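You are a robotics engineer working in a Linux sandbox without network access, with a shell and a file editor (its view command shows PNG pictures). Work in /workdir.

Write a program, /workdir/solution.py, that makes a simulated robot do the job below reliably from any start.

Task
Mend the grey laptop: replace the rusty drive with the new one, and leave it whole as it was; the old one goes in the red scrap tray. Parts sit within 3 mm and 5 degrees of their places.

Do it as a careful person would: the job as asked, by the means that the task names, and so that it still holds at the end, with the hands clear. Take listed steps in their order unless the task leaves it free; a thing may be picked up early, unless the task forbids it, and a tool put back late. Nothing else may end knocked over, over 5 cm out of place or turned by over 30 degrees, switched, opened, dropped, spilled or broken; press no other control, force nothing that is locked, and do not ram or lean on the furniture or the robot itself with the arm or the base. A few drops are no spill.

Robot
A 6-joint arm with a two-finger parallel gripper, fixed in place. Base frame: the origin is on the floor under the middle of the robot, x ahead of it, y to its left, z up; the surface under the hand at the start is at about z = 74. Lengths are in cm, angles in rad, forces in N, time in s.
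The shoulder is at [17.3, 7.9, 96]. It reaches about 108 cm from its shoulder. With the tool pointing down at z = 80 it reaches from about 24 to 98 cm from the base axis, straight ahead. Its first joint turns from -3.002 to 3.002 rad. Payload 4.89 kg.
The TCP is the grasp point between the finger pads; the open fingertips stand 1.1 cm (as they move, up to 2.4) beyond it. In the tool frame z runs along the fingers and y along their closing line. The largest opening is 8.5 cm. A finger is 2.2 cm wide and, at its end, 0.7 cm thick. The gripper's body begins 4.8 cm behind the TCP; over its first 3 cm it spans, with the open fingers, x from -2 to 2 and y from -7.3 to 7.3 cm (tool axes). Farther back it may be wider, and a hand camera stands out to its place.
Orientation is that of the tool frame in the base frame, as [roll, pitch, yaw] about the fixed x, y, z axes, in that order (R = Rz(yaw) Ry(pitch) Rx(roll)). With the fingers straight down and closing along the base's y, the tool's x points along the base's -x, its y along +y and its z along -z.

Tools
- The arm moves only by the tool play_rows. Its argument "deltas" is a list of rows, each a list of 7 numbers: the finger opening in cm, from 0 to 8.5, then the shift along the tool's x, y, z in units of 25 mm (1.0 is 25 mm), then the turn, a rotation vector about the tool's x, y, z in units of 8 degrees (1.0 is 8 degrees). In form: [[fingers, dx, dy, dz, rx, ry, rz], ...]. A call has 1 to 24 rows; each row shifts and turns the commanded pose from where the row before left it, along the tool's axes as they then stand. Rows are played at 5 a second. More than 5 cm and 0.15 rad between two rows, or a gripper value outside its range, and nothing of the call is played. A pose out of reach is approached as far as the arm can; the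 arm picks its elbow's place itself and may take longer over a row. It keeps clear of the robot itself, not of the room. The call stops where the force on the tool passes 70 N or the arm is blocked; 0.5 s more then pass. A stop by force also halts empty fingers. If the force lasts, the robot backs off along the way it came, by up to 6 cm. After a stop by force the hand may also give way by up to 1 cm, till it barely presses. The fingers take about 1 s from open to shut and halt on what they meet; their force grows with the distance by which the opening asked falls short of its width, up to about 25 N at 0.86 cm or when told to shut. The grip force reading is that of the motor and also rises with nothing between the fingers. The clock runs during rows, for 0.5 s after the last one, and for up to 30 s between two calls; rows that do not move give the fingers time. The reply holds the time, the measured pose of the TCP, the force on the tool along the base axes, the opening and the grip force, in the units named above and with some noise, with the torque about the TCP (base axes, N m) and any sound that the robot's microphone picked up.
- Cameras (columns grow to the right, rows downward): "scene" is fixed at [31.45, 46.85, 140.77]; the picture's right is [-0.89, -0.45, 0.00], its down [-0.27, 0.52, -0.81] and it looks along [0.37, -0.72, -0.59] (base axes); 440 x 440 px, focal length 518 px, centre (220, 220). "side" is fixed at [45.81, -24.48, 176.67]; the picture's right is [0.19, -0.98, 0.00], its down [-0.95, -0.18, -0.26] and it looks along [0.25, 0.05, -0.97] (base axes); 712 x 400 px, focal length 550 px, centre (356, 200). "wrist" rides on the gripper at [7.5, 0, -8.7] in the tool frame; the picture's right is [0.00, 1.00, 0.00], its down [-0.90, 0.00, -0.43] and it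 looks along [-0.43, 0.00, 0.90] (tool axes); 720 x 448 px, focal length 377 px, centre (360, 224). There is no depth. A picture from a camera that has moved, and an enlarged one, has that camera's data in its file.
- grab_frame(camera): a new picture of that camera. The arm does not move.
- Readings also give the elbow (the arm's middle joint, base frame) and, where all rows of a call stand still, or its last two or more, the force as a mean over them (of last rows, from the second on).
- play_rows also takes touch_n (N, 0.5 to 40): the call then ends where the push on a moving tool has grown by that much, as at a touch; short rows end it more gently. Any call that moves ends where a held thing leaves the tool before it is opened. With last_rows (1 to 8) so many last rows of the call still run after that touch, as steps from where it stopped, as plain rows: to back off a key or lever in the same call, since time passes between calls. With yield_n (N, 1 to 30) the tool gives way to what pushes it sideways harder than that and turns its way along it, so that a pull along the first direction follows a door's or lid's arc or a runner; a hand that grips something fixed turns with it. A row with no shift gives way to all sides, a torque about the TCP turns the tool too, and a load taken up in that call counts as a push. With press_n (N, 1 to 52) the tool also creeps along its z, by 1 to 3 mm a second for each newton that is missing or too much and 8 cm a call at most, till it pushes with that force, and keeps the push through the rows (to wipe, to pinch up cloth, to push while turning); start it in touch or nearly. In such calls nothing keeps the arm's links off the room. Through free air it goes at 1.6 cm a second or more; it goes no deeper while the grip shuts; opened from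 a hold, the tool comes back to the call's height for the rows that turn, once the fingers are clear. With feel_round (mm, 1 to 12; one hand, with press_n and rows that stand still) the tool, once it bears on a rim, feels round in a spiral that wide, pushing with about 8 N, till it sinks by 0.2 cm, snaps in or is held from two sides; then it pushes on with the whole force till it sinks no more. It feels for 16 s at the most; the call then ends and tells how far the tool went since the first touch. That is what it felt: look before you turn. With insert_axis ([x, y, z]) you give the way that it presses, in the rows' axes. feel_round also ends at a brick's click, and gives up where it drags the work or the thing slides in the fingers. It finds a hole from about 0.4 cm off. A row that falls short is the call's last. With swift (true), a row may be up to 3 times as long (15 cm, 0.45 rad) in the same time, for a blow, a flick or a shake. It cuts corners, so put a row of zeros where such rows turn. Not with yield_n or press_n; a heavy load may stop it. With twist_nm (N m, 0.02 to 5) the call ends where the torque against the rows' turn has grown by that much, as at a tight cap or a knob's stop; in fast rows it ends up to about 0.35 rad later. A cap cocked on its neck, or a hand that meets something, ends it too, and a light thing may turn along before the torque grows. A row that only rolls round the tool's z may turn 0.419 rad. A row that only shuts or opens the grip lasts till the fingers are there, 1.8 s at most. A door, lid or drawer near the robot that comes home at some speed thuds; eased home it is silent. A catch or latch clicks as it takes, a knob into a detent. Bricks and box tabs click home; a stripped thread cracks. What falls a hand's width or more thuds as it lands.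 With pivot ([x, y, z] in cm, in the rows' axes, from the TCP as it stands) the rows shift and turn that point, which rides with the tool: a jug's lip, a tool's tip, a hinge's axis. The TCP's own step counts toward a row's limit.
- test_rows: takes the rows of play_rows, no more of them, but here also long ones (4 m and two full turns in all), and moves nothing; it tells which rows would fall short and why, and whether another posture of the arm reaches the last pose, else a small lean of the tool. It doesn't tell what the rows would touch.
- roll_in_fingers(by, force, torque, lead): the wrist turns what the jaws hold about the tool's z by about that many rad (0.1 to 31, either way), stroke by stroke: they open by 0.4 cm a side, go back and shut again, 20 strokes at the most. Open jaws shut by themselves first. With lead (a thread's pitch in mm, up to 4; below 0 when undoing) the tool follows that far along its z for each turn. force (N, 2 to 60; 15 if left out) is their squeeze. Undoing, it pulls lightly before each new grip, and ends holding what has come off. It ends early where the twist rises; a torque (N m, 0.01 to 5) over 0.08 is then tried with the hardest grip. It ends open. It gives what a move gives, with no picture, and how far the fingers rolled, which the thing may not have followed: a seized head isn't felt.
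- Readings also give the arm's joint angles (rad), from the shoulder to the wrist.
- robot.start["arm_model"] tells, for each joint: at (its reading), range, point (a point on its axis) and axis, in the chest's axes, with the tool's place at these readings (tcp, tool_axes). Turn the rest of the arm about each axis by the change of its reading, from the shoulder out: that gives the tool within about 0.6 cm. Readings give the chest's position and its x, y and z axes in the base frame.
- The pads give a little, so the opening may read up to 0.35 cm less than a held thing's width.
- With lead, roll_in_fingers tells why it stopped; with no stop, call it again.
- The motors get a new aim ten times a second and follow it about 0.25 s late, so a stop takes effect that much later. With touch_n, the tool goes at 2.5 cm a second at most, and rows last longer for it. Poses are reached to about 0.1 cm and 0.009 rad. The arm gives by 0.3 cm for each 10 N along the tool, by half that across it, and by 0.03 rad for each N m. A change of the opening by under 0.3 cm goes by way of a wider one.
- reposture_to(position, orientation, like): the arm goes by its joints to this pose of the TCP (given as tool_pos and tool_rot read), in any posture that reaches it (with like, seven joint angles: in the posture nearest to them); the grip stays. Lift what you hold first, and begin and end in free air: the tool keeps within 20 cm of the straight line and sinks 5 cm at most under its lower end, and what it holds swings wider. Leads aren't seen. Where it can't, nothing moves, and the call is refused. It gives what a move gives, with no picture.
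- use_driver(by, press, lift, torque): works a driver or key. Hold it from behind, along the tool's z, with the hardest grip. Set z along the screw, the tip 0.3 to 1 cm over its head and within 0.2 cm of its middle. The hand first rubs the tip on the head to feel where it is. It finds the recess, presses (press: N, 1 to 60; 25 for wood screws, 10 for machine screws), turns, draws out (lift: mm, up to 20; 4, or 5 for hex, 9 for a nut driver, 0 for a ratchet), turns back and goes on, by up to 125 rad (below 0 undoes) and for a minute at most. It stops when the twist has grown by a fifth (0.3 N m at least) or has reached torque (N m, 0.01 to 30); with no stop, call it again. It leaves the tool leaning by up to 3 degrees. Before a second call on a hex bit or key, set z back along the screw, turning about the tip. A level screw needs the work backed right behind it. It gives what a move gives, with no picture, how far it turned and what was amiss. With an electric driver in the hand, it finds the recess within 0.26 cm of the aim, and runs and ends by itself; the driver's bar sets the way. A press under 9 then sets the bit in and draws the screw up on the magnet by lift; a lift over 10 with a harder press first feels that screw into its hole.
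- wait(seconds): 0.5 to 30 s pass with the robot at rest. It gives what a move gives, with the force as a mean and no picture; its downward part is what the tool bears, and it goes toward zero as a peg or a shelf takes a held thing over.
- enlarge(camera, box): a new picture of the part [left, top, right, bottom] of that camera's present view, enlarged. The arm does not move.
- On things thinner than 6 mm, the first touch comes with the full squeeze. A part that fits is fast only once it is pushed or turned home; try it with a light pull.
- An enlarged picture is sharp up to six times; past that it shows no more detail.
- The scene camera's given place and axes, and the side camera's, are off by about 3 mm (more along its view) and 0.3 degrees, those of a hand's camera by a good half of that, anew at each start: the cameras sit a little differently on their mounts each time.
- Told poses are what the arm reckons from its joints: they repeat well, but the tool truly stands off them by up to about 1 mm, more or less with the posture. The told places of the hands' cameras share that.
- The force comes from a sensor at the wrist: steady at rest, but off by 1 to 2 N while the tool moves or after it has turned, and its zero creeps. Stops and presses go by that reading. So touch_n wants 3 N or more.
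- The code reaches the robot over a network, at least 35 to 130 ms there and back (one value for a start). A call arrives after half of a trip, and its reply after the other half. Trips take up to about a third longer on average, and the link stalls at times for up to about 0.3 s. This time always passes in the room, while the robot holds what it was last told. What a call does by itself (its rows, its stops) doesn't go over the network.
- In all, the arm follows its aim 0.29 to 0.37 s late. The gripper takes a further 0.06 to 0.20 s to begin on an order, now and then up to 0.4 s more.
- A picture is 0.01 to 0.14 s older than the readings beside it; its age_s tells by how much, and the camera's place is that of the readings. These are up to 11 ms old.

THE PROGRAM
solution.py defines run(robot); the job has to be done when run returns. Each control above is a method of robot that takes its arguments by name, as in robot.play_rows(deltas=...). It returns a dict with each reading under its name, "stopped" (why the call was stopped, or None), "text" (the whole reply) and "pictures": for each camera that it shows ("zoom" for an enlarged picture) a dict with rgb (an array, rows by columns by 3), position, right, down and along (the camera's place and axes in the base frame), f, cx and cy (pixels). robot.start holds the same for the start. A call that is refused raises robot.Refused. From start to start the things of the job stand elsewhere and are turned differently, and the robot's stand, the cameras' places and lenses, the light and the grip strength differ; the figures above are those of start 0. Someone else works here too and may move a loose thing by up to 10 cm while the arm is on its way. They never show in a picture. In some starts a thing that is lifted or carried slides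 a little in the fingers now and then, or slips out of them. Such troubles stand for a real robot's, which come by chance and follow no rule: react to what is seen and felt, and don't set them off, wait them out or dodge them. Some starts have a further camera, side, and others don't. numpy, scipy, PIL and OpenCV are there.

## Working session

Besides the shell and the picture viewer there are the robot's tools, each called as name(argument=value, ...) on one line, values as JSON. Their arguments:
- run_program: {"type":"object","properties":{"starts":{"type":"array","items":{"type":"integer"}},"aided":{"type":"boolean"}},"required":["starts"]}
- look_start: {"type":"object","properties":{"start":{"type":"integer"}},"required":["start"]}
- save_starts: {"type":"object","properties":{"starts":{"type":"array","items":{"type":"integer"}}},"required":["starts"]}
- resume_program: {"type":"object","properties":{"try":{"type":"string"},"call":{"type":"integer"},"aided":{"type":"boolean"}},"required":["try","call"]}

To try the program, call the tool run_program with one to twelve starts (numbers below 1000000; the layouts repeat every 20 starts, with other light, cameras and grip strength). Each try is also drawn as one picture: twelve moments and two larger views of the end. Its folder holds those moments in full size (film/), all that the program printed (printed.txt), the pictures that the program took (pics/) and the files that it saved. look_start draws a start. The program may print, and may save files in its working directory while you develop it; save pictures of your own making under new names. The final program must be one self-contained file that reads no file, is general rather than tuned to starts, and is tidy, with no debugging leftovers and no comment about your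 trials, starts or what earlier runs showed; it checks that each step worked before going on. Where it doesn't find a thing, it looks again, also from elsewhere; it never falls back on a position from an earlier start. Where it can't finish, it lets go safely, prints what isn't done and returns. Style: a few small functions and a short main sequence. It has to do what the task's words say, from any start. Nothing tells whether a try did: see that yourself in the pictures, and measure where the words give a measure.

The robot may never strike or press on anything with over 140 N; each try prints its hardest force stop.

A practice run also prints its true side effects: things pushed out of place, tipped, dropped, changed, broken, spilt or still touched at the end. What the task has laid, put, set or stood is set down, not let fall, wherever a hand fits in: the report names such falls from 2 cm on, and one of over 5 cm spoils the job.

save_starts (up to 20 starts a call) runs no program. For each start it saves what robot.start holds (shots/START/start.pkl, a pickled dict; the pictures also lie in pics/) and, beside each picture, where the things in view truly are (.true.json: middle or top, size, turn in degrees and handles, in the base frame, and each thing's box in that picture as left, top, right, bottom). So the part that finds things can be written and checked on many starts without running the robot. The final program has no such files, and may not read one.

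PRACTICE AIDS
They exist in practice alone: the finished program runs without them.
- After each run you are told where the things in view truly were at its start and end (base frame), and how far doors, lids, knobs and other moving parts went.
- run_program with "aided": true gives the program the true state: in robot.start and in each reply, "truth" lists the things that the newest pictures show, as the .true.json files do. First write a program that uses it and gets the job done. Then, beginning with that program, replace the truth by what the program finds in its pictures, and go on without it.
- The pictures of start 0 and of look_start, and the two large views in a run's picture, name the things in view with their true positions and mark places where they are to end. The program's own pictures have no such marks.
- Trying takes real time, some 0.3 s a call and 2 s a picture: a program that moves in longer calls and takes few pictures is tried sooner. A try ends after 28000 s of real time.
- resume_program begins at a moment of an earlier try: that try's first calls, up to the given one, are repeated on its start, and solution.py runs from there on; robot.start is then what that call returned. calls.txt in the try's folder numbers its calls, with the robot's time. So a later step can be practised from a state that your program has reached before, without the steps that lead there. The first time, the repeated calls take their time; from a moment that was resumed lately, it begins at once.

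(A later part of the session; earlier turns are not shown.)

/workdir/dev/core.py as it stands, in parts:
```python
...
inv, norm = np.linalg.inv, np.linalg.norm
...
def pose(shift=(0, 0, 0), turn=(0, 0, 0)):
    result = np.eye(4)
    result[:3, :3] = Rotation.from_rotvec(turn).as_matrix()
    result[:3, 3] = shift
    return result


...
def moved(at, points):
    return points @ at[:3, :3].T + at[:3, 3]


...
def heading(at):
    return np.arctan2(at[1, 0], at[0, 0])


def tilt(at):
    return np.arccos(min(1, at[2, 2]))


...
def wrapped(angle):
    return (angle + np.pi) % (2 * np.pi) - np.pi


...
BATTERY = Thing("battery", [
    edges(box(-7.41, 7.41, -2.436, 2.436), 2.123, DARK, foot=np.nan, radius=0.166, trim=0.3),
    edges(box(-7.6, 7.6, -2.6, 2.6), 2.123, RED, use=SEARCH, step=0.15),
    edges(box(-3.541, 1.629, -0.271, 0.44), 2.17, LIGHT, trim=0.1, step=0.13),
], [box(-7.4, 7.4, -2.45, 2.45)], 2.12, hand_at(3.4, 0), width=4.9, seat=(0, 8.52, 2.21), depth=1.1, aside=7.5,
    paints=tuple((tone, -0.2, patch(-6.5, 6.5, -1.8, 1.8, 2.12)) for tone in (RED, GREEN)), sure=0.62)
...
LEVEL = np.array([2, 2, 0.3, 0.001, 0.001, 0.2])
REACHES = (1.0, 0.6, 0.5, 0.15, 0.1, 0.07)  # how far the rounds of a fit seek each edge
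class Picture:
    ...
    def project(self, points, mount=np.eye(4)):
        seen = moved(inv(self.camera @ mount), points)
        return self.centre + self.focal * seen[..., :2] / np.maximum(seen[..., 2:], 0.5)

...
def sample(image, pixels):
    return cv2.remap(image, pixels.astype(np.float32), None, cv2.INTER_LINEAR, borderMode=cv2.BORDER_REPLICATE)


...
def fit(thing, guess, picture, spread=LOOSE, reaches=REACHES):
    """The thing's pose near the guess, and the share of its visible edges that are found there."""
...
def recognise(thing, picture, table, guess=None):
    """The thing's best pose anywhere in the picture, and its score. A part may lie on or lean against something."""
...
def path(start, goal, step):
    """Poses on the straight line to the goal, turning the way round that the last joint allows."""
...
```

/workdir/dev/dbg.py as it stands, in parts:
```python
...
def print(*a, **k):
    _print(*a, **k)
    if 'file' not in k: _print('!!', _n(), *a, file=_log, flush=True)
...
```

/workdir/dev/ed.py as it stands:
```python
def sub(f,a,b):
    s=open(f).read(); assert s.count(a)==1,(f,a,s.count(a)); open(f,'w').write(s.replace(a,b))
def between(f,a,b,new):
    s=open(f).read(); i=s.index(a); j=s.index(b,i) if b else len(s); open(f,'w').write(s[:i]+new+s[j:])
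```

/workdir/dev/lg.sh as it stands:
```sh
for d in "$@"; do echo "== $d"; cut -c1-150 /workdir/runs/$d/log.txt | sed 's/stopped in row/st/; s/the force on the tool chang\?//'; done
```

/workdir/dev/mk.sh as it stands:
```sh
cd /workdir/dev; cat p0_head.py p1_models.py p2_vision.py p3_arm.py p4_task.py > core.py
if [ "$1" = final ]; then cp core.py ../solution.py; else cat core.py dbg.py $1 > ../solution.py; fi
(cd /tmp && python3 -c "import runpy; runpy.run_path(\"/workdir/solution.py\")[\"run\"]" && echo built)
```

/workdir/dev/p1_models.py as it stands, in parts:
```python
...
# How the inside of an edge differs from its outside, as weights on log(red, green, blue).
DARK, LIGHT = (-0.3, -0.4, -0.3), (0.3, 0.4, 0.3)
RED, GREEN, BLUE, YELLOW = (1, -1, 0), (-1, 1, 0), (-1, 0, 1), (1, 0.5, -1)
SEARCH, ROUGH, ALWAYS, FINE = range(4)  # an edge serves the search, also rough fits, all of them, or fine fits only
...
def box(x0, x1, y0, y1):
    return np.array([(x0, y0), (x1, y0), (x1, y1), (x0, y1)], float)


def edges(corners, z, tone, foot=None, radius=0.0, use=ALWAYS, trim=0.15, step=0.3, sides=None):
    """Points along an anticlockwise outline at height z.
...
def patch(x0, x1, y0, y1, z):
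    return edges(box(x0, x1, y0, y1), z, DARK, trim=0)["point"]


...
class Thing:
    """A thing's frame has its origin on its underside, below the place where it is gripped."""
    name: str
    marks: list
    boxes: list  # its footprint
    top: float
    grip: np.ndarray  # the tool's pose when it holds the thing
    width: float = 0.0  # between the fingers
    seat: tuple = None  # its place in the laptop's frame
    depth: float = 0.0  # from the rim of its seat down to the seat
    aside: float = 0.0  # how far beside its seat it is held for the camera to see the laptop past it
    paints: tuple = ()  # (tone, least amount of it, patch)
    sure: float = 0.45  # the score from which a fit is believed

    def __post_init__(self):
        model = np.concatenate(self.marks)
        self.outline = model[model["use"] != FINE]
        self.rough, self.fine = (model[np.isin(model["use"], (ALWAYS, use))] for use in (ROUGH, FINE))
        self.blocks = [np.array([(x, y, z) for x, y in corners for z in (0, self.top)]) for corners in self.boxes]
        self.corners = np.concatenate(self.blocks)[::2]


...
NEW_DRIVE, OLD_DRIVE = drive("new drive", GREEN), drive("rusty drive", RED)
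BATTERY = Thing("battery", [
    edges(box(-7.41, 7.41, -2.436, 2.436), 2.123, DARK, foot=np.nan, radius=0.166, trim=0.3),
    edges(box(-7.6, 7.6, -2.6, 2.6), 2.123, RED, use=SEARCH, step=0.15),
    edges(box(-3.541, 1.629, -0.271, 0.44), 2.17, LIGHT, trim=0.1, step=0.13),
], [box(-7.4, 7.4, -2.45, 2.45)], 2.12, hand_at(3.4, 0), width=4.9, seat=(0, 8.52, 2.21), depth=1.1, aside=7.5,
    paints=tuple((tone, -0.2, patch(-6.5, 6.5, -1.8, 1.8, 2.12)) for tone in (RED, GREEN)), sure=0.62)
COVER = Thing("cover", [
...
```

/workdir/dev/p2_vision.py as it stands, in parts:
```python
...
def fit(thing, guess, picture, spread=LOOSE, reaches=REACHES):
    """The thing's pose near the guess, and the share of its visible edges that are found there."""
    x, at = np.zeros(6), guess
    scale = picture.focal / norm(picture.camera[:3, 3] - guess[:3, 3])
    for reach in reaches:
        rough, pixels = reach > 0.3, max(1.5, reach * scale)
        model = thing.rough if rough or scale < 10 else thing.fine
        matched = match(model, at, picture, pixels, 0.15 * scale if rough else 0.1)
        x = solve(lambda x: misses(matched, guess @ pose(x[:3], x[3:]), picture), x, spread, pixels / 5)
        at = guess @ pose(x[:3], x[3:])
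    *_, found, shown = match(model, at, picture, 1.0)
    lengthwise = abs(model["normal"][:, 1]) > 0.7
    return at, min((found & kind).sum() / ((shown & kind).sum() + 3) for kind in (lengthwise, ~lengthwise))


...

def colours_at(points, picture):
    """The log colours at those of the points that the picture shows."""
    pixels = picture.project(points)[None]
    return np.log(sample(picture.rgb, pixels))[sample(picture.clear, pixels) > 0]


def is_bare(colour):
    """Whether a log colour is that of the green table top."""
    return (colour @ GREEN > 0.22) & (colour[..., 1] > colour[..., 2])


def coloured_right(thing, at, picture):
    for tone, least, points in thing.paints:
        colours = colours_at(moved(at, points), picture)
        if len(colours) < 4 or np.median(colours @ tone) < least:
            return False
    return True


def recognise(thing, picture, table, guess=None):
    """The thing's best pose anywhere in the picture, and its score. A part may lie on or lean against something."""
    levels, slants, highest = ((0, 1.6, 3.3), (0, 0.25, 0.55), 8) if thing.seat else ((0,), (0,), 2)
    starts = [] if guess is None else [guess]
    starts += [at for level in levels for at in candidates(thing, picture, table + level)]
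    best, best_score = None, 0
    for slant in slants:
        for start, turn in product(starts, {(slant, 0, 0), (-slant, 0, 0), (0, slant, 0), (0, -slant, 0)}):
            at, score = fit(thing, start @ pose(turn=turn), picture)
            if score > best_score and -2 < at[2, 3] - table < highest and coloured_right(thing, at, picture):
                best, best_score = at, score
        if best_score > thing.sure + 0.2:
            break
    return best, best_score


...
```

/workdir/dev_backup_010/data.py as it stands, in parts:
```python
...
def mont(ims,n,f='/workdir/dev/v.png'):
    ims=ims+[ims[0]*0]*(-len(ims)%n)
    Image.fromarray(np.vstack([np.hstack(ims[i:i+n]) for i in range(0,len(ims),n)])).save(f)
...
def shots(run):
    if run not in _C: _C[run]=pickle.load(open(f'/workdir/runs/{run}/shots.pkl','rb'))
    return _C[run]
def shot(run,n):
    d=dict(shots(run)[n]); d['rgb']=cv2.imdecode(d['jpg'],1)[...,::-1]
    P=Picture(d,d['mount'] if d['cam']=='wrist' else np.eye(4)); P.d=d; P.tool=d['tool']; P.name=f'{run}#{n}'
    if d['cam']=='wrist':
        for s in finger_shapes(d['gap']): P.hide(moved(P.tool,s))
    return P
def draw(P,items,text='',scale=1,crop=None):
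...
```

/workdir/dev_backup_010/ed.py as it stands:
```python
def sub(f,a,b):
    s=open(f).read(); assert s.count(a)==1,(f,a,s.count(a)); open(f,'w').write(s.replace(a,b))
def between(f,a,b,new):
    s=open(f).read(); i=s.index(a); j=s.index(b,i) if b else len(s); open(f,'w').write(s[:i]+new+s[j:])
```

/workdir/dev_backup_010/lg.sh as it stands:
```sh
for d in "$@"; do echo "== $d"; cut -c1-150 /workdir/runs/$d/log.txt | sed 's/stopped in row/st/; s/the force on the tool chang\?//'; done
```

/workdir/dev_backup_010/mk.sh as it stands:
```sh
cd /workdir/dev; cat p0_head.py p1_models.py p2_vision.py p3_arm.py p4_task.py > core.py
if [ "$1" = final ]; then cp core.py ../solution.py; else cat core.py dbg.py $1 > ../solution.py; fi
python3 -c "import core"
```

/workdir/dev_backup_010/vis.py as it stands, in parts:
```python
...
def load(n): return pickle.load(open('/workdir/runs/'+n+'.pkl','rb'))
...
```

```bash
cd /workdir/dev; bash lg.sh 019_start13; bash lg.sh 019_start14 | tail -42 | head -24; python3 - <<'EOF'
from data import *
for r in ('019_start13','019_start14'): print(sorted(shots(r)))
EOF
```

```text
== 019_start13
   #1 t0 see laptop 0.83 [ 71.44 -22.74  73.96] h-100.4 t0.4
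   #1 t0 see new drive 0.95 [ 69.81 -53.36  73.99] h145.3 t1.3
   #1 t0 see scrap tray 0.95 [73.37  8.45 72.7 ] h-89.9 t2.2
   #3 t5 see laptop 0.98 [ 70.93 -23.22  73.91] h-100.6 t0.2
mount  -0.1   0.6  -0.3  -0.1  -1.6  -1.7 laptop [ 70.97 -23.28  73.97] h-100.6 t0.0
   free [ 54.66 -50.76  73.97] h-113.7 t0.0
#14 t24 pick battery
   #16 t27 see battery 0.88 [ 79.34 -24.8   76.11] h-100.6 t0.4
   #20 t37 [79.35, -24.86, 81.04] F [0.3, -0.5, -3.1] gap 4.88 None pop 
   #22 t39 held battery  -0.4  -0.3  -0.1  -3.0  -5.3   0.8 0.73
!! #28 t50 dropped [20.7 -8.9]
#28 t50 pick battery
   #30 t52 see battery 0.72 [ 57.59 -45.53  76.64] h-114.4 t21.0
   #32 t55 see battery 0.72 [ 57.76 -44.62  75.62] h-113.7 t13.9
   #34 t58 see battery 0.72 [ 57.81 -44.5   75.46] h-113.7 t13.7
!! #37 t67 Trying again, as the fingers missed the battery.
#37 t67 free_hand
#39 t70 pick battery
   #42 t73 see battery 0.72 [ 57.84 -44.54  75.5 ] h-113.9 t14.0
!! #45 t82 Trying again, as the fingers missed the battery.
#45 t82 free_hand
#47 t85 pick battery
   #50 t88 see battery 0.72 [ 57.86 -44.55  75.52] h-113.9 t14.1
!! #53 t97 FAILED the fingers missed the battery
#53 t97 free_hand
!! #76 t135 dropped [ 22.3 -10.2]
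#76 t135 pick battery
   #78 t136 see battery 0.92 [ 59.77 -35.07  76.37] h-114.7 t19.1
   #80 t139 see battery 0.92 [ 59.74 -35.08  76.4 ] h-114.7 t18.7
   #86 t151 held battery   0.3   0.4  -0.3  -4.6  -0.4  -2.1 0.88
!! #91 t159 dropped [20.1 -9.5]
#91 t159 pick battery
   #93 t160 see battery 0.68 [ 58.88 -39.2   74.38] h63.3 t26.9
   #96 t170 see battery 0.88 [ 57.64 -40.49  73.94] h-116.3 t0.1
   #99 t177 see battery 0.70 [ 58.76 -39.35  75.19] h-115.9 t14.9
   #101 t180 see battery 0.67 [ 57.63 -40.35  74.06] h-116.2 t3.0
   #103 t186 see battery 0.79 [ 57.67 -40.45  74.09] h-116.3 t1.2
   #105 t191 see battery 0.71 [ 58.66 -38.68  72.85] h63.0 t5.0
   #108 t200 see battery 0.88 [ 57.63 -40.5   73.93] h-116.3 t0.1
   #111 t208 see battery 0.67 [ 57.29 -40.47  74.62] h-116.2 t9.1
   #114 t217 [58.02, -40.89, 78.53] F [-0.2, 0.3, 0.8] gap 0.0 st 1: the held thing left the too  
!! #114 t217 Trying again, as the fingers missed the battery.
#114 t217 free_hand
#116 t220 pick battery
   #119 t223 see battery 0.60 [ 56.07 -39.57  73.93] h-116.6 t1.6
   #121 t228 see battery 0.69 [ 56.   -39.69  75.09] h-114.5 t20.1
   #123 t234 see battery 0.67 [ 55.71 -39.4   74.35] h64.0 t15.5
   #126 t243 see battery 0.88 [ 56.03 -39.7   73.95] h-116.3 t0.4
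   #129 t250 see battery 0.62 [ 55.49 -39.4   74.85] h-116.2 t32.1
[1, 3, 5, 7, 9, 10, 12, 14, 16, 22, 28, 30, 32, 34, 42, 50]
[1, 3, 5, 7, 9, 10, 12, 14, 16, 22, 28, 30, 32, 38, 45, 47, 49, 54, 60, 62, 64, 70, 76, 78, 80, 86, 91, 93, 96, 99, 101, 103, 105, 108, 111, 119, 121, 123, 126, 129, 130, 132, 134, 136, 138, 140, 142, 144, 146, 148, 152, 154]
```

View /workdir/runs/019_start13/film.png

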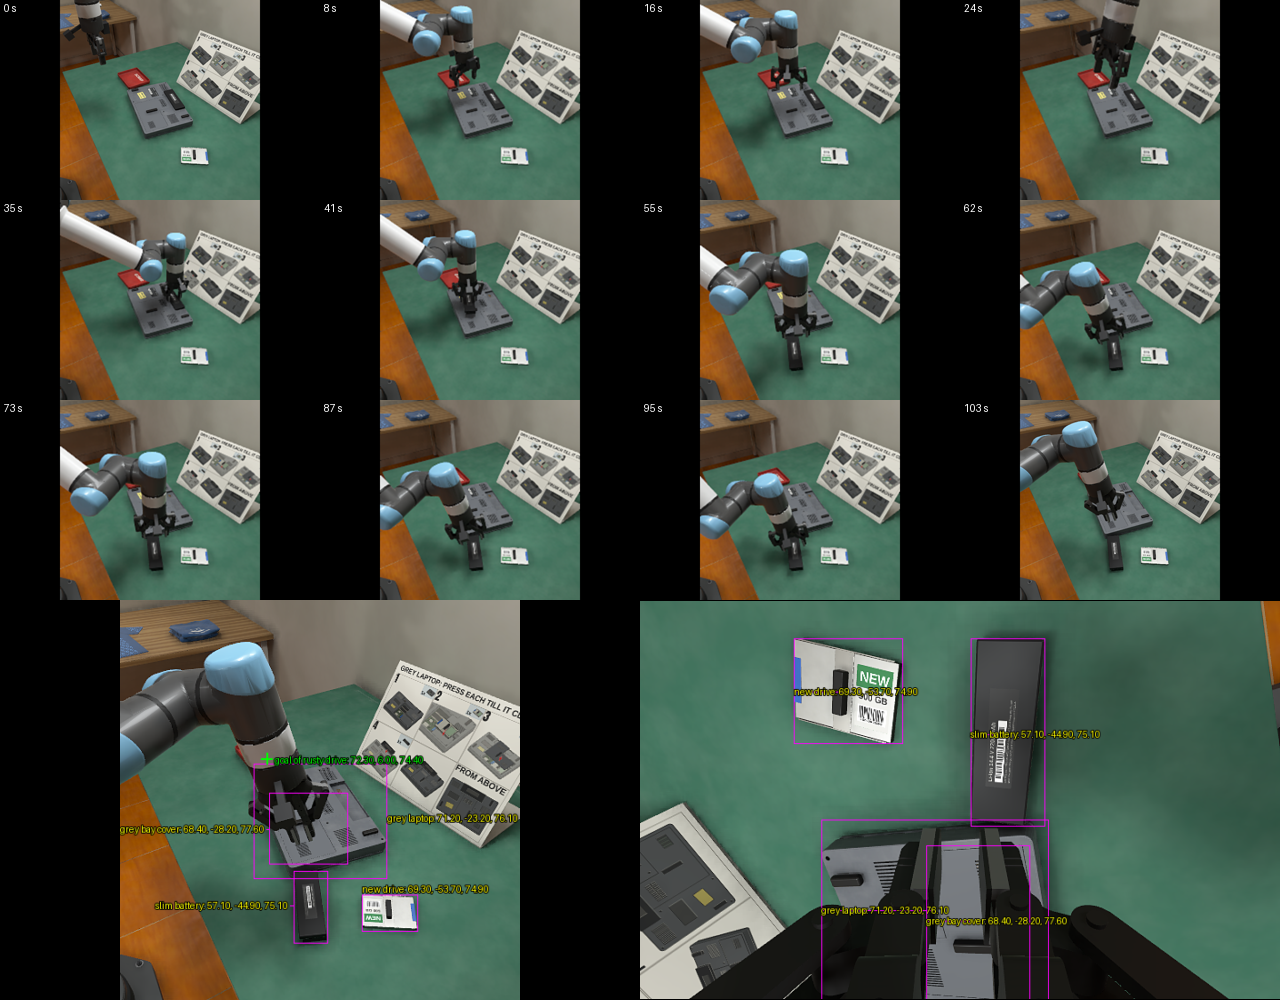

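```bash
cd /workdir/dev; cat > t10.py <<'EOF'
from data import *
ims=[]
for r,n in (('019_start13',34),('019_start13',30),('019_start14',93),('019_start14',99),('019_start14',96),('019_start14',119)):
    P=shot(r,n); t=[x for x in P.d['truth'] if 'battery' in x['name']][0]
    at,sc=recognise(BATTERY,P,P.d['table'])
    T=pose((*t['centre'][:2],P.d['table']),(0,0,np.radians(t['yaw'])))
    a2,s2=fit(BATTERY,T,P,LEVEL); a3,s3=fit(BATTERY,T,P,LEVEL,REACHES[2:]); a4,s4=fit(BATTERY,T,P)
    print(r,n,t['centre'],t['tilt'],'|',at[:3,3].round(2),round(sc,2),'| lvl',a2[:3,3].round(2),round(s2,2),a3[:3,3].round(2),round(s3,2),'| loose',a4[:3,3].round(2),round(s4,2))
    ims.append(draw(P,[(BATTERY,at)],'%.2f'%sc,1.5,(200,0,540,340)))
mont(ims,3)
EOF
python3 t10.py
```

```text
019_start13 34 [57.0, -44.9, 75.1] 0 | [ 57.82 -44.47  75.4 ] 0.72 | lvl [ 57.   -44.94  73.91] 0.56 [ 57.   -44.94  73.91] 0.56 | loose [ 56.71 -45.04  74.33] 0.49
019_start13 30 [57.0, -44.9, 75.1] 0 | [ 57.56 -45.49  76.55] 0.72 | lvl [ 56.99 -44.98  73.96] 0.32 [ 56.99 -44.98  73.96] 0.32 | loose [ 56.86 -44.78  74.36] 0.44
019_start14 93 [57.6, -40.3, 75.1] 0 | [ 58.88 -39.2   74.38] 0.68 | lvl [ 57.65 -40.44  73.91] 0.48 [ 57.65 -40.44  73.9 ] 0.44 | loose [ 57.62 -40.28  74.16] 0.4
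019_start14 99 [57.6, -40.3, 75.1] 0 | [ 57.91 -40.75  74.73] 0.72 | lvl [ 57.63 -40.46  73.9 ] 0.32 [ 57.63 -40.46  73.9 ] 0.32 | loose [ 57.49 -40.56  74.08] 0.51
019_start14 96 [57.6, -40.3, 75.1] 0 | [ 57.64 -40.49  73.93] 0.88 | lvl [ 57.64 -40.49  73.93] 0.88 [ 57.64 -40.49  73.93] 0.88 | loose [ 57.64 -40.49  73.93] 0.88
019_start14 119 [56.0, -39.6, 75.1] 0 | [ 56.53 -39.23  73.67] 0.64 | lvl [ 56.02 -39.63  73.89] 0.48 [ 56.02 -39.63  73.9 ] 0.48 | loose [ 56.07 -39.57  73.94] 0.6
```

View /workdir/dev/v.png

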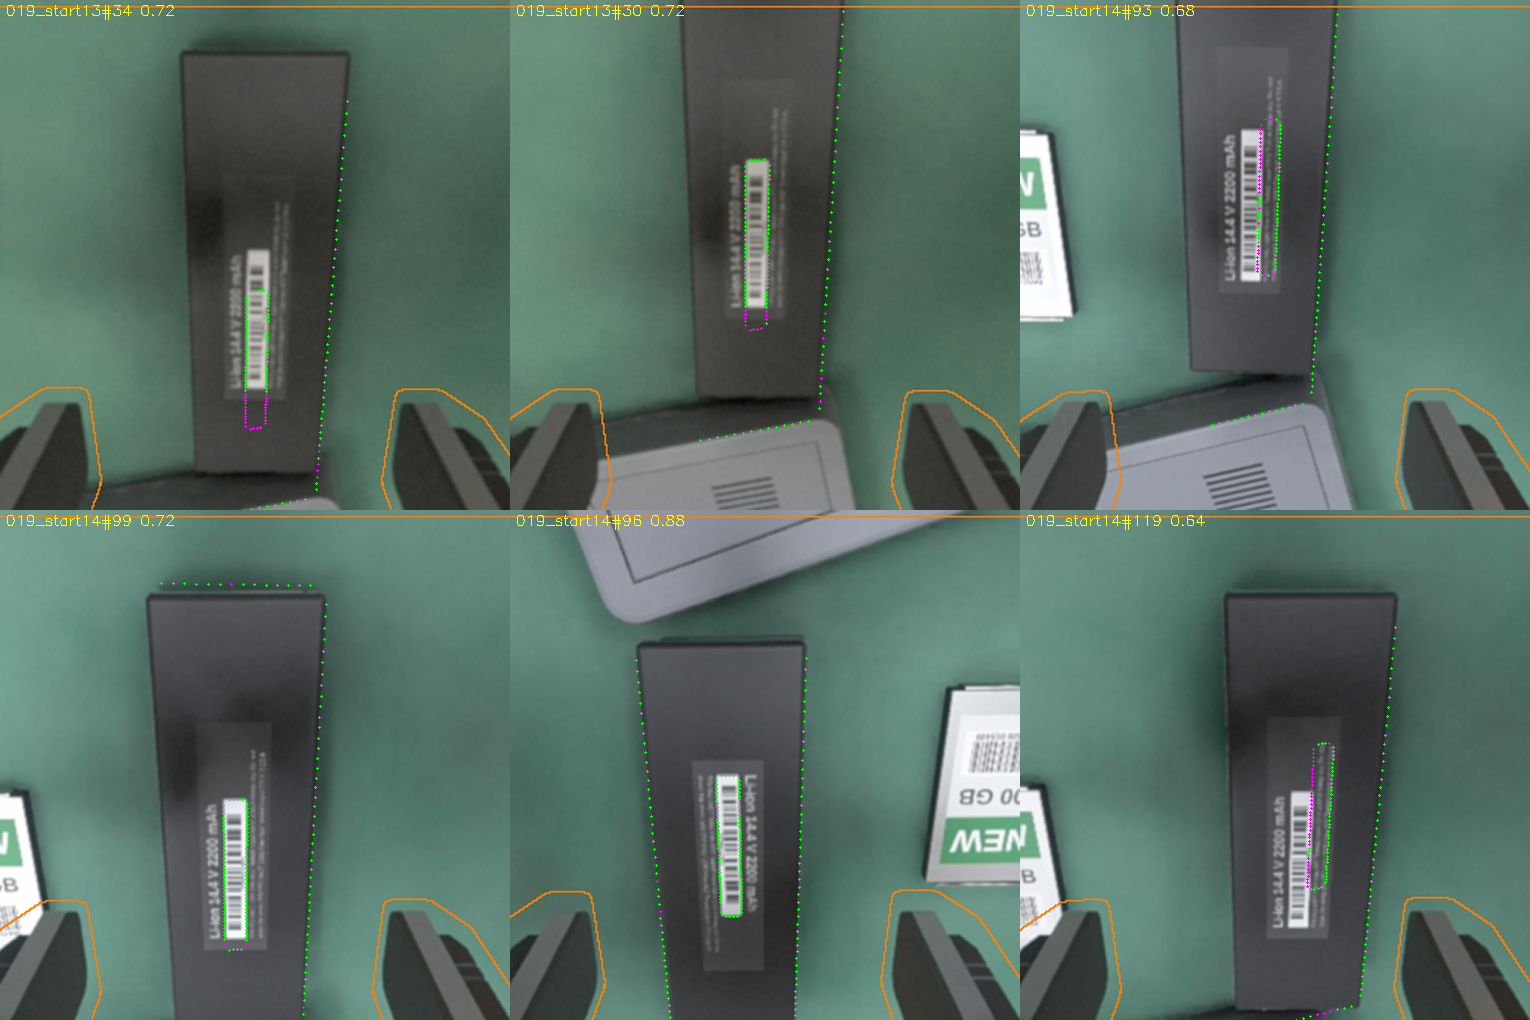

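```bash
cd /workdir/dev; nproc; free -g | head -2; cat > bench.py <<'EOF'
import os; os.environ['OMP_NUM_THREADS']=os.environ['OPENBLAS_NUM_THREADS']='1'
from data import *
import glob,sys,time,multiprocessing as mp
cv2.setNumThreads(1)
def cases():
    out=[]
    for d in sorted(glob.glob('/workdir/runs/01[2379]_*')):
        r=d.split('/')[-1]
        S=pickle.load(open(d+'/shots.pkl','rb'))
        for n,s in S.items():
            if s['cam']!='wrist' or s['load'] or not s['truth']: continue
            t=[x for x in s['truth'] if 'battery' in x['name']]
            if not t or t[0]['tilt']>40: continue
            c=np.array(t[0]['centre']); v=np.array([s['right'],s['down'],s['along']])@(c-s['position'])
            px=s['f']*v[:2]/v[2]
            if abs(px[0])<110 and -150<px[1]<40 and v[2]<28: out.append((r,n))
    return out
def one(c):
    P=shot(*c); t=[x for x in P.d['truth'] if 'battery' in x['name']][0]
    t0=time.time(); at,sc=recognise(BATTERY,P,P.d['table'])
    if at is None: return (*c,0,9,0,0,t['tilt'],0)
    e=moved(at,np.array([0,0,1.06]))-t['centre']
    return (*c,sc,norm(e),np.degrees(tilt(at))-t['tilt'],np.degrees(wrapped(heading(at)-np.radians(t['yaw']))),t['tilt'],time.time()-t0)
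if __name__=='__main__':
    if not os.path.exists('cases.pkl'): pickle.dump(cases(),open('cases.pkl','wb'))
    C=pickle.load(open('cases.pkl','rb'))
    with mp.Pool() as p: R=p.map(one,C,chunksize=6)
    pickle.dump(R,open(sys.argv[1]+'.pkl','wb'))
    sc=np.array([r[2] for r in R]); e=np.array([r[3] for r in R])
    bad=(e>0.6)|np.array([abs(r[4])>6 or abs(r[5])>12 for r in R])
    print(len(R),'wrong&believed',(bad&(sc>BATTERY.sure)).sum(),'wrong&rejected',(bad&(sc<=BATTERY.sure)).sum(),'right&rejected',(~bad&(sc<=BATTERY.sure)).sum(),'time %.2f'%np.mean([r[7] for r in R]))
    print('right scores pct',np.percentile(sc[~bad],[0,1,5,25,50]).round(2),'err',np.percentile(e[~bad],[50,90,99]).round(2))
    for r,b in list(zip(R,bad)):
        if b or r[2]<=BATTERY.sure: print(r[0],r[1],'sc %.2f e %.2f dtilt %.0f dyaw %.0f tilt %d'%r[2:7])
EOF
time python3 bench.py b0
```

```text
2
               total        used        free      shared  buff/cache   available
Mem:               3           0           3           0           0           3
414 wrong&believed 52 wrong&rejected 12 right&rejected 5 time 0.85
right scores pct [0.52 0.61 0.73 0.88 0.88] err [0.15 0.22 0.36]
012_start10 44 sc 0.68 e 4.84 dtilt 5 dyaw 2 tilt 19
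012_start9 21 sc 0.62 e 1.30 dtilt -3 dyaw 179 tilt 26
012_start9 26 sc 0.80 e 1.33 dtilt -2 dyaw -1 tilt 26
013_start1 21 sc 0.77 e 1.71 dtilt -16 dyaw -178 tilt 26
017_start1 132 sc 0.64 e 3.18 dtilt 39 dyaw 180 tilt 0
017_start12 86 sc 0.88 e 1.52 dtilt -7 dyaw 1 tilt 20
017_start13 63 sc 0.00 e 9.00 dtilt 0 dyaw 0 tilt 16
017_start13 84 sc 0.20 e 9.93 dtilt -4 dyaw -81 tilt 16
017_start13 105 sc 0.00 e 9.00 dtilt 0 dyaw 0 tilt 16
017_start14 26 sc 0.80 e 1.46 dtilt 28 dyaw 179 tilt 0
017_start14 32 sc 0.67 e 1.83 dtilt 22 dyaw 179 tilt 0
017_start14 37 sc 0.64 e 0.35 dtilt 6 dyaw -1 tilt 0
017_start14 43 sc 0.62 e 0.87 dtilt 11 dyaw -1 tilt 0
017_start14 48 sc 0.68 e 2.14 dtilt 28 dyaw 179 tilt 0
017_start14 108 sc 0.60 e 0.26 dtilt -1 dyaw -0 tilt 17
017_start14 112 sc 0.66 e 0.40 dtilt 17 dyaw 180 tilt 17
017_start14 118 sc 0.62 e 0.50 dtilt -5 dyaw -0 tilt 17
017_start14 123 sc 0.67 e 0.18 dtilt 23 dyaw 179 tilt 17
017_start18 44 sc 0.88 e 2.82 dtilt -2 dyaw 179 tilt 16
017_start18 74 sc 0.88 e 2.96 dtilt -1 dyaw 179 tilt 15
017_start4 123 sc 0.72 e 1.73 dtilt 15 dyaw 3 tilt 0
017_start4 138 sc 0.63 e 1.64 dtilt 10 dyaw -180 tilt 0
017_start4 164 sc 0.60 e 0.06 dtilt 1 dyaw 0 tilt 0
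017_start4 168 sc 0.62 e 0.44 dtilt 7 dyaw 1 tilt 0
017_start4 173 sc 0.64 e 0.23 dtilt 11 dyaw -179 tilt 0
017_start5 64 sc 0.32 e 11.05 dtilt 7 dyaw -133 tilt 6
017_start9 100 sc 0.35 e 9.83 dtilt 2 dyaw 136 tilt 0
019_start0 95 sc 0.71 e 1.92 dtilt 2 dyaw 0 tilt 0
019_start1 30 sc 0.72 e 0.94 dtilt 4 dyaw -0 tilt 0
019_start1 32 sc 0.72 e 1.47 dtilt 2 dyaw -0 tilt 0
019_start1 61 sc 0.72 e 1.48 dtilt 5 dyaw -0 tilt 0
019_start1 63 sc 0.68 e 1.99 dtilt 2 dyaw -0 tilt 0
019_start13 30 sc 0.72 e 2.51 dtilt 20 dyaw -0 tilt 0
019_start13 32 sc 0.72 e 1.60 dtilt 13 dyaw 0 tilt 0
019_start13 34 sc 0.72 e 1.56 dtilt 13 dyaw 0 tilt 0
019_start13 42 sc 0.72 e 1.57 dtilt 14 dyaw 0 tilt 0
019_start13 50 sc 0.72 e 1.58 dtilt 14 dyaw 0 tilt 0
019_start14 93 sc 0.68 e 1.54 dtilt 27 dyaw 179 tilt 0
019_start14 99 sc 0.72 e 0.80 dtilt 11 dyaw -1 tilt 0
019_start14 105 sc 0.72 e 2.38 dtilt 5 dyaw 179 tilt 0
019_start14 111 sc 0.63 e 2.15 dtilt 15 dyaw 180 tilt 0
019_start14 119 sc 0.64 e 0.69 dtilt 21 dyaw 179 tilt 0
019_start14 123 sc 0.64 e 0.26 dtilt 15 dyaw 180 tilt 0
019_start14 129 sc 0.56 e 0.38 dtilt 6 dyaw 0 tilt 0
019_start14 138 sc 0.67 e 0.84 dtilt 10 dyaw 0 tilt 0
019_start14 154 sc 0.59 e 0.87 dtilt 11 dyaw 0 tilt 0
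019_start19 111 sc 0.68 e 1.15 dtilt 1 dyaw -0 tilt 0
019_start2 77 sc 0.88 e 3.05 dtilt -4 dyaw 178 tilt 22
019_start2 83 sc 0.88 e 3.27 dtilt -3 dyaw 179 tilt 22
019_start28 79 sc 0.74 e 0.29 dtilt 7 dyaw -0 tilt 0
019_start28 93 sc 0.62 e 2.23 dtilt 5 dyaw -180 tilt 0
019_start28 97 sc 0.57 e 1.65 dtilt 3 dyaw -180 tilt 0
019_start28 99 sc 0.47 e 0.41 dtilt 27 dyaw 5 tilt 0
019_start28 106 sc 0.64 e 2.20 dtilt 2 dyaw 0 tilt 0
019_start28 108 sc 0.48 e 1.15 dtilt 4 dyaw -0 tilt 0
019_start31 76 sc 0.88 e 2.71 dtilt -1 dyaw 178 tilt 15
019_start5 57 sc 0.76 e 1.82 dtilt 2 dyaw 180 tilt 16
019_start5 94 sc 0.84 e 1.34 dtilt 16 dyaw 1 tilt 0
019_start5 96 sc 0.72 e 1.33 dtilt 4 dyaw 0 tilt 0
019_start5 100 sc 0.74 e 0.73 dtilt 10 dyaw 0 tilt 0
019_start5 107 sc 0.72 e 1.37 dtilt 4 dyaw 0 tilt 0
019_start5 111 sc 0.72 e 0.92 dtilt 11 dyaw -0 tilt 0
019_start5 114 sc 0.72 e 1.35 dtilt 4 dyaw 0 tilt 0
019_start6 52 sc 0.72 e 2.41 dtilt 5 dyaw -180 tilt 0
019_start6 62 sc 0.72 e 2.41 dtilt 4 dyaw -180 tilt 0
019_start6 68 sc 0.72 e 2.36 dtilt 5 dyaw -180 tilt 0
019_start6 76 sc 0.72 e 0.54 dtilt 10 dyaw -1 tilt 0
019_start6 123 sc 0.72 e 2.18 dtilt 1 dyaw -0 tilt 0
019_start6 125 sc 0.52 e 0.19 dtilt 1 dyaw -0 tilt 0
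real	2m59.235s
user	5m47.431s
sys	0m7.146s
```

```bash
cd /workdir/dev; cp p1_models.py old/p1_models_019.py; python3 - <<'EOF'
import pickle,random
R=pickle.load(open('b0.pkl','rb')); C=pickle.load(open('cases.pkl','rb'))
pickle.dump(C,open('cases_all.pkl','wb'))
hard=[r[:2] for r in R if r[3]>0.6 or abs(r[4])>6 or abs(r[5])>12 or r[2]<0.7]
random.seed(0); rest=random.sample([c for c in C if c not in hard],25)
pickle.dump(sorted(hard+rest),open('cases.pkl','wb'))
from ed import *
between('p1_models.py','BATTERY = Thing','], [box(-7.4,','''BATTERY = Thing("battery", [
    edges(box(-7.41, 7.41, -2.436, 2.436), 2.123, DARK, foot=0.2, radius=0.166, trim=0.3, step=0.5),
    edges(box(-7.6, 7.6, -2.6, 2.6), 2.123, RED, use=SEARCH, step=0.15),
    edges(box(-3.541, 1.629, -0.271, 0.44), 2.17, WHITE, trim=0.1, step=0.15, sides=(0, 2)),
    edges(box(-3.541, 1.629, -0.271, 0.44), 2.17, WHITE, trim=0.1, step=0.03, sides=(1, 3)),
''')
sub('p1_models.py','DARK, LIGHT = (-0.3, -0.4, -0.3), (0.3, 0.4, 0.3)','DARK, LIGHT, WHITE = (-0.3, -0.4, -0.3), (0.3, 0.4, 0.3), (0.1, 0.13, 0.1)')
EOF
bash mk.sh; time python3 bench.py b1
```

```text
built
100 wrong&believed 15 wrong&rejected 5 right&rejected 0 time 1.10
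right scores pct [0.74 0.74 0.76 0.78 0.84] err [0.17 0.29 0.44]
017_start13 63 sc 0.00 e 9.00 dtilt 0 dyaw 0 tilt 16
017_start13 84 sc 0.00 e 9.00 dtilt 0 dyaw 0 tilt 16
017_start13 105 sc 0.00 e 9.00 dtilt 0 dyaw 0 tilt 16
017_start14 26 sc 0.78 e 1.88 dtilt 15 dyaw 179 tilt 0
017_start18 44 sc 0.80 e 0.21 dtilt -7 dyaw -0 tilt 16
017_start5 64 sc 0.29 e 9.01 dtilt -4 dyaw -139 tilt 6
017_start9 100 sc 0.27 e 11.47 dtilt 15 dyaw 133 tilt 0
019_start0 95 sc 0.78 e 1.86 dtilt 11 dyaw -180 tilt 0
019_start1 30 sc 0.78 e 1.79 dtilt 15 dyaw 179 tilt 0
019_start1 61 sc 0.82 e 1.83 dtilt 10 dyaw -180 tilt 0
019_start13 32 sc 0.76 e 0.64 dtilt 6 dyaw 0 tilt 0
019_start14 105 sc 0.75 e 1.38 dtilt 15 dyaw -0 tilt 0
019_start14 123 sc 0.78 e 1.45 dtilt 15 dyaw -0 tilt 0
019_start19 111 sc 0.85 e 1.87 dtilt 11 dyaw 180 tilt 0
019_start2 77 sc 0.85 e 2.96 dtilt -4 dyaw 178 tilt 22
019_start28 93 sc 0.80 e 1.83 dtilt 10 dyaw -180 tilt 0
019_start28 108 sc 0.78 e 1.33 dtilt 14 dyaw 0 tilt 0
019_start5 94 sc 0.75 e 1.70 dtilt 20 dyaw 180 tilt 0
019_start5 111 sc 0.78 e 0.47 dtilt 6 dyaw -0 tilt 0
019_start6 123 sc 0.76 e 1.89 dtilt 11 dyaw 180 tilt 0
real	1m0.306s
user	1m53.245s
sys	0m1.752s
```

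```bash
cd /workdir/dev; cat > t11.py <<'EOF'
from data import *
R=pickle.load(open('b0.pkl','rb'))
seen={}
for r in R:
    if r[2]>0.85 and r[3]<0.2 and r[6]==0: seen[r[0].split('_')[1]]=r[:2]
ims=[];acc=[]
for r,n in list(seen.values())[:11]:
    P=shot(r,n); t=[x for x in P.d['truth'] if 'battery' in x['name']][0]
    T=pose((*t['centre'][:2],t['centre'][2]-1.06),(0,0,np.radians(t['yaw'])))
    at,sc=fit(BATTERY,T,P,LEVEL)
    xs=np.arange(-5,5,0.02); ys=np.arange(2,-2,-0.02)
    g=np.stack([*np.meshgrid(xs,ys),np.full((len(ys),len(xs)),2.17)],-1)
    im=sample(P.rgb,P.project(moved(at,g)))-12; acc.append(im)
    ims.append(np.clip(im*1.3,0,255).astype(np.uint8))
m=np.mean(acc,0); ims.append(np.clip(m*1.3,0,255).astype(np.uint8))
print([(round(y,2),int(v)) for y,v in zip(ys[::4],m[::4,75:330].mean((1,2)))])
mont(ims,3)
EOF
python3 t11.py
```

```text
[(np.float64(2.0), 36), (np.float64(1.92), 36), (np.float64(1.84), 36), (np.float64(1.76), 36), (np.float64(1.68), 35), (np.float64(1.6), 35), (np.float64(1.52), 35), (np.float64(1.44), 35), (np.float64(1.36), 34), (np.float64(1.28), 35), (np.float64(1.2), 43), (np.float64(1.12), 49), (np.float64(1.04), 51), (np.float64(0.96), 72), (np.float64(0.88), 92), (np.float64(0.8), 95), (np.float64(0.72), 100), (np.float64(0.64), 73), (np.float64(0.56), 49), (np.float64(0.48), 68), (np.float64(0.4), 162), (np.float64(0.32), 158), (np.float64(0.24), 143), (np.float64(0.16), 143), (np.float64(0.08), 143), (np.float64(-0.0), 142), (np.float64(-0.08), 162), (np.float64(-0.16), 196), (np.float64(-0.24), 163), (np.float64(-0.32), 66), (np.float64(-0.4), 64), (np.float64(-0.48), 75), (np.float64(-0.56), 59), (np.float64(-0.64), 51), (np.float64(-0.72), 71), (np.float64(-0.8), 72), (np.float64(-0.88), 50), (np.float64(-0.96), 43), (np.float64(-1.04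), 33), (np.float64(-1.12), 30), (np.float64(-1.2), 30), (np.float64(-1.28), 30), (np.float64(-1.36), 29), (np.float64(-1.44), 29), (np.float64(-1.52), 29), (np.float64(-1.6), 29), (np.float64(-1.68), 29), (np.float64(-1.76), 29), (np.float64(-1.84), 29), (np.float64(-1.92), 29)]
```

View /workdir/dev/v.png

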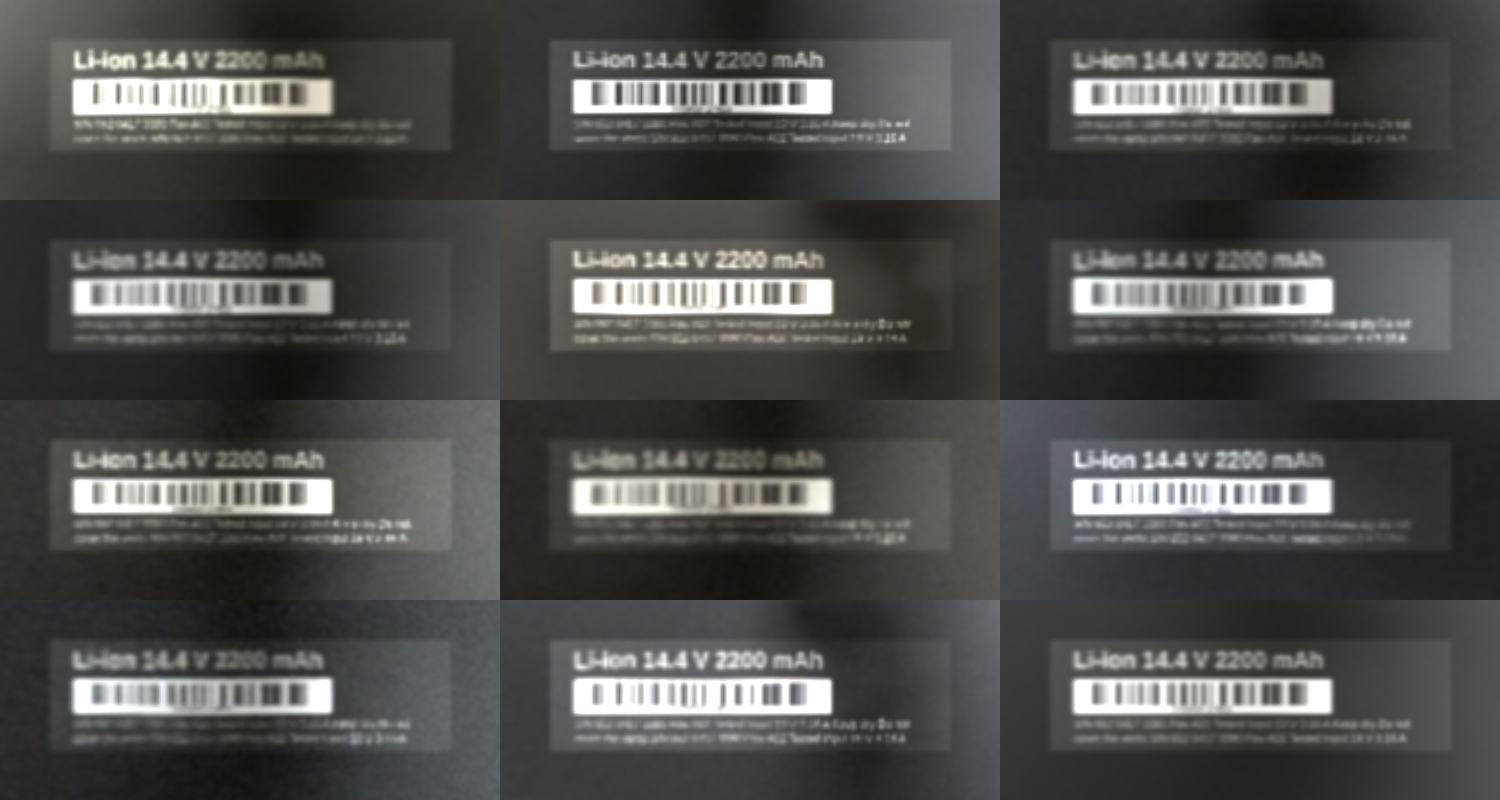

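```bash
cd /workdir/dev; python3 - <<'EOF'
from ed import *
between('p2_vision.py','def colours_at','def is_bare','''def amount(tone, points, picture):
    """The typical amount of a tone at these points; nan if the picture shows too few of them."""
    pixels = picture.project(points)[None]
    colours = np.log(sample(picture.rgb, pixels))[sample(picture.clear, pixels) > 0]
    return np.median(colours @ tone) if len(colours) > 3 else np.nan


''')
between('p2_vision.py','def coloured_right','def recognise','''def coloured_right(thing, at, picture):
    for tone, least, *patches in thing.paints:
        here, *beside = (amount(tone, moved(at, points), picture) for points in patches)
        if not here - sum(beside) > least:
            return False
    return True


''')
sub('p1_models.py','# (tone, least amount of it, patch)','# (tone, least amount of it, patch), or with a second patch that it is measured against')
sub('p1_models.py','''    paints=tuple((tone, -0.2, patch(-6.5, 6.5, -1.8, 1.8, 2.12)) for tone in (RED, GREEN)), sure=0.62)''',
'''    paints=(*[(tone, -0.2, patch(-6.5, 6.5, -1.8, 1.8, 2.12)) for tone in (RED, GREEN)],
            (LIGHT, -0.1, patch(-3.5, 1.5, 0.72, 0.88, 2.17), patch(-3.5, 1.5, -0.7, -0.56, 2.17))), sure=0.62)''')
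sub('p2_vision.py','''    return at, min((found & kind).sum() / ((shown & kind).sum() + 3) for kind in (lengthwise, ~lengthwise))''',
'''    shares = [(found & kind).sum() / ((shown & kind).sum() + 3) for kind in (lengthwise, ~lengthwise)]
    return at, 2 * np.prod(shares) / (sum(shares) + 1e-9)''')
EOF
bash mk.sh; time python3 bench.py b2
```

```text
built
100 wrong&believed 4 wrong&rejected 5 right&rejected 0 time 0.71
right scores pct [0.78 0.78 0.79 0.84 0.88] err [0.17 0.27 0.43]
017_start13 63 sc 0.00 e 9.00 dtilt 0 dyaw 0 tilt 16
017_start13 84 sc 0.00 e 9.00 dtilt 0 dyaw 0 tilt 16
017_start13 105 sc 0.00 e 9.00 dtilt 0 dyaw 0 tilt 16
017_start14 123 sc 0.83 e 0.52 dtilt -7 dyaw 0 tilt 17
017_start5 64 sc 0.22 e 7.64 dtilt 10 dyaw 26 tilt 6
017_start9 100 sc 0.30 e 11.46 dtilt 29 dyaw 135 tilt 0
019_start14 123 sc 0.81 e 1.45 dtilt 15 dyaw -0 tilt 0
019_start31 76 sc 0.87 e 1.07 dtilt -3 dyaw -1 tilt 15
019_start5 111 sc 0.78 e 0.47 dtilt 6 dyaw -0 tilt 0
real	0m38.436s
user	1m14.264s
sys	0m1.678s
```

```bash
cd /workdir/dev; sed -i "s/for r,n in .*/for r,n in (('017_start5',64),('017_start9',100),('019_start31',76),('019_start14',123),('019_start5',111),('017_start14',123)):/" t10.py; python3 t10.py
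```

```text
017_start5 64 [58.5, 0.2, 79.1] 6 | [59.2   7.39 76.49] 0.22 | lvl [57.88  0.64 73.7 ] 0.15 [58.22  0.31 74.01] 0.13 | loose [58.02  0.59 73.16] 0.18
017_start9 100 [66.8, -3.8, 78.4] 0 | [68.68  7.92 76.03] 0.3 | lvl [66.82 -3.52 74.22] 0.2 [66.89 -3.62 74.05] 0.19 | loose [66.87 -3.55 73.44] 0.16
019_start31 76 [63.8, -1.3, 78.9] 15 | [63.49 -0.63 77.17] 0.87 | lvl [64.26 -0.95 74.23] 0.42 [63.48 -1.06 74.05] 0.4 | loose [64.02 -1.21 76.3 ] 0.8
019_start14 123 [56.0, -39.6, 75.1] 0 | [ 55.34 -39.86  75.41] 0.81 | lvl [ 56.04 -39.65  73.87] 0.89 [ 56.04 -39.65  73.87] 0.89 | loose [ 55.84 -39.79  74.21] 0.8
019_start5 111 [67.9, -36.1, 75.1] 0 | [ 67.77 -36.46  74.4 ] 0.78 | lvl [ 67.99 -36.15  73.91] 0.86 [ 67.99 -36.15  73.91] 0.86 | loose [ 67.77 -36.46  74.4 ] 0.77
017_start14 123 [68.2, -40.5, 76.3] 17 | [ 68.47 -40.53  74.77] 0.83 | lvl [ 68.52 -40.07  73.74] 0.54 [ 68.12 -40.32  74.08] 0.51 | loose [ 68.46 -40.56  74.79] 0.83
```

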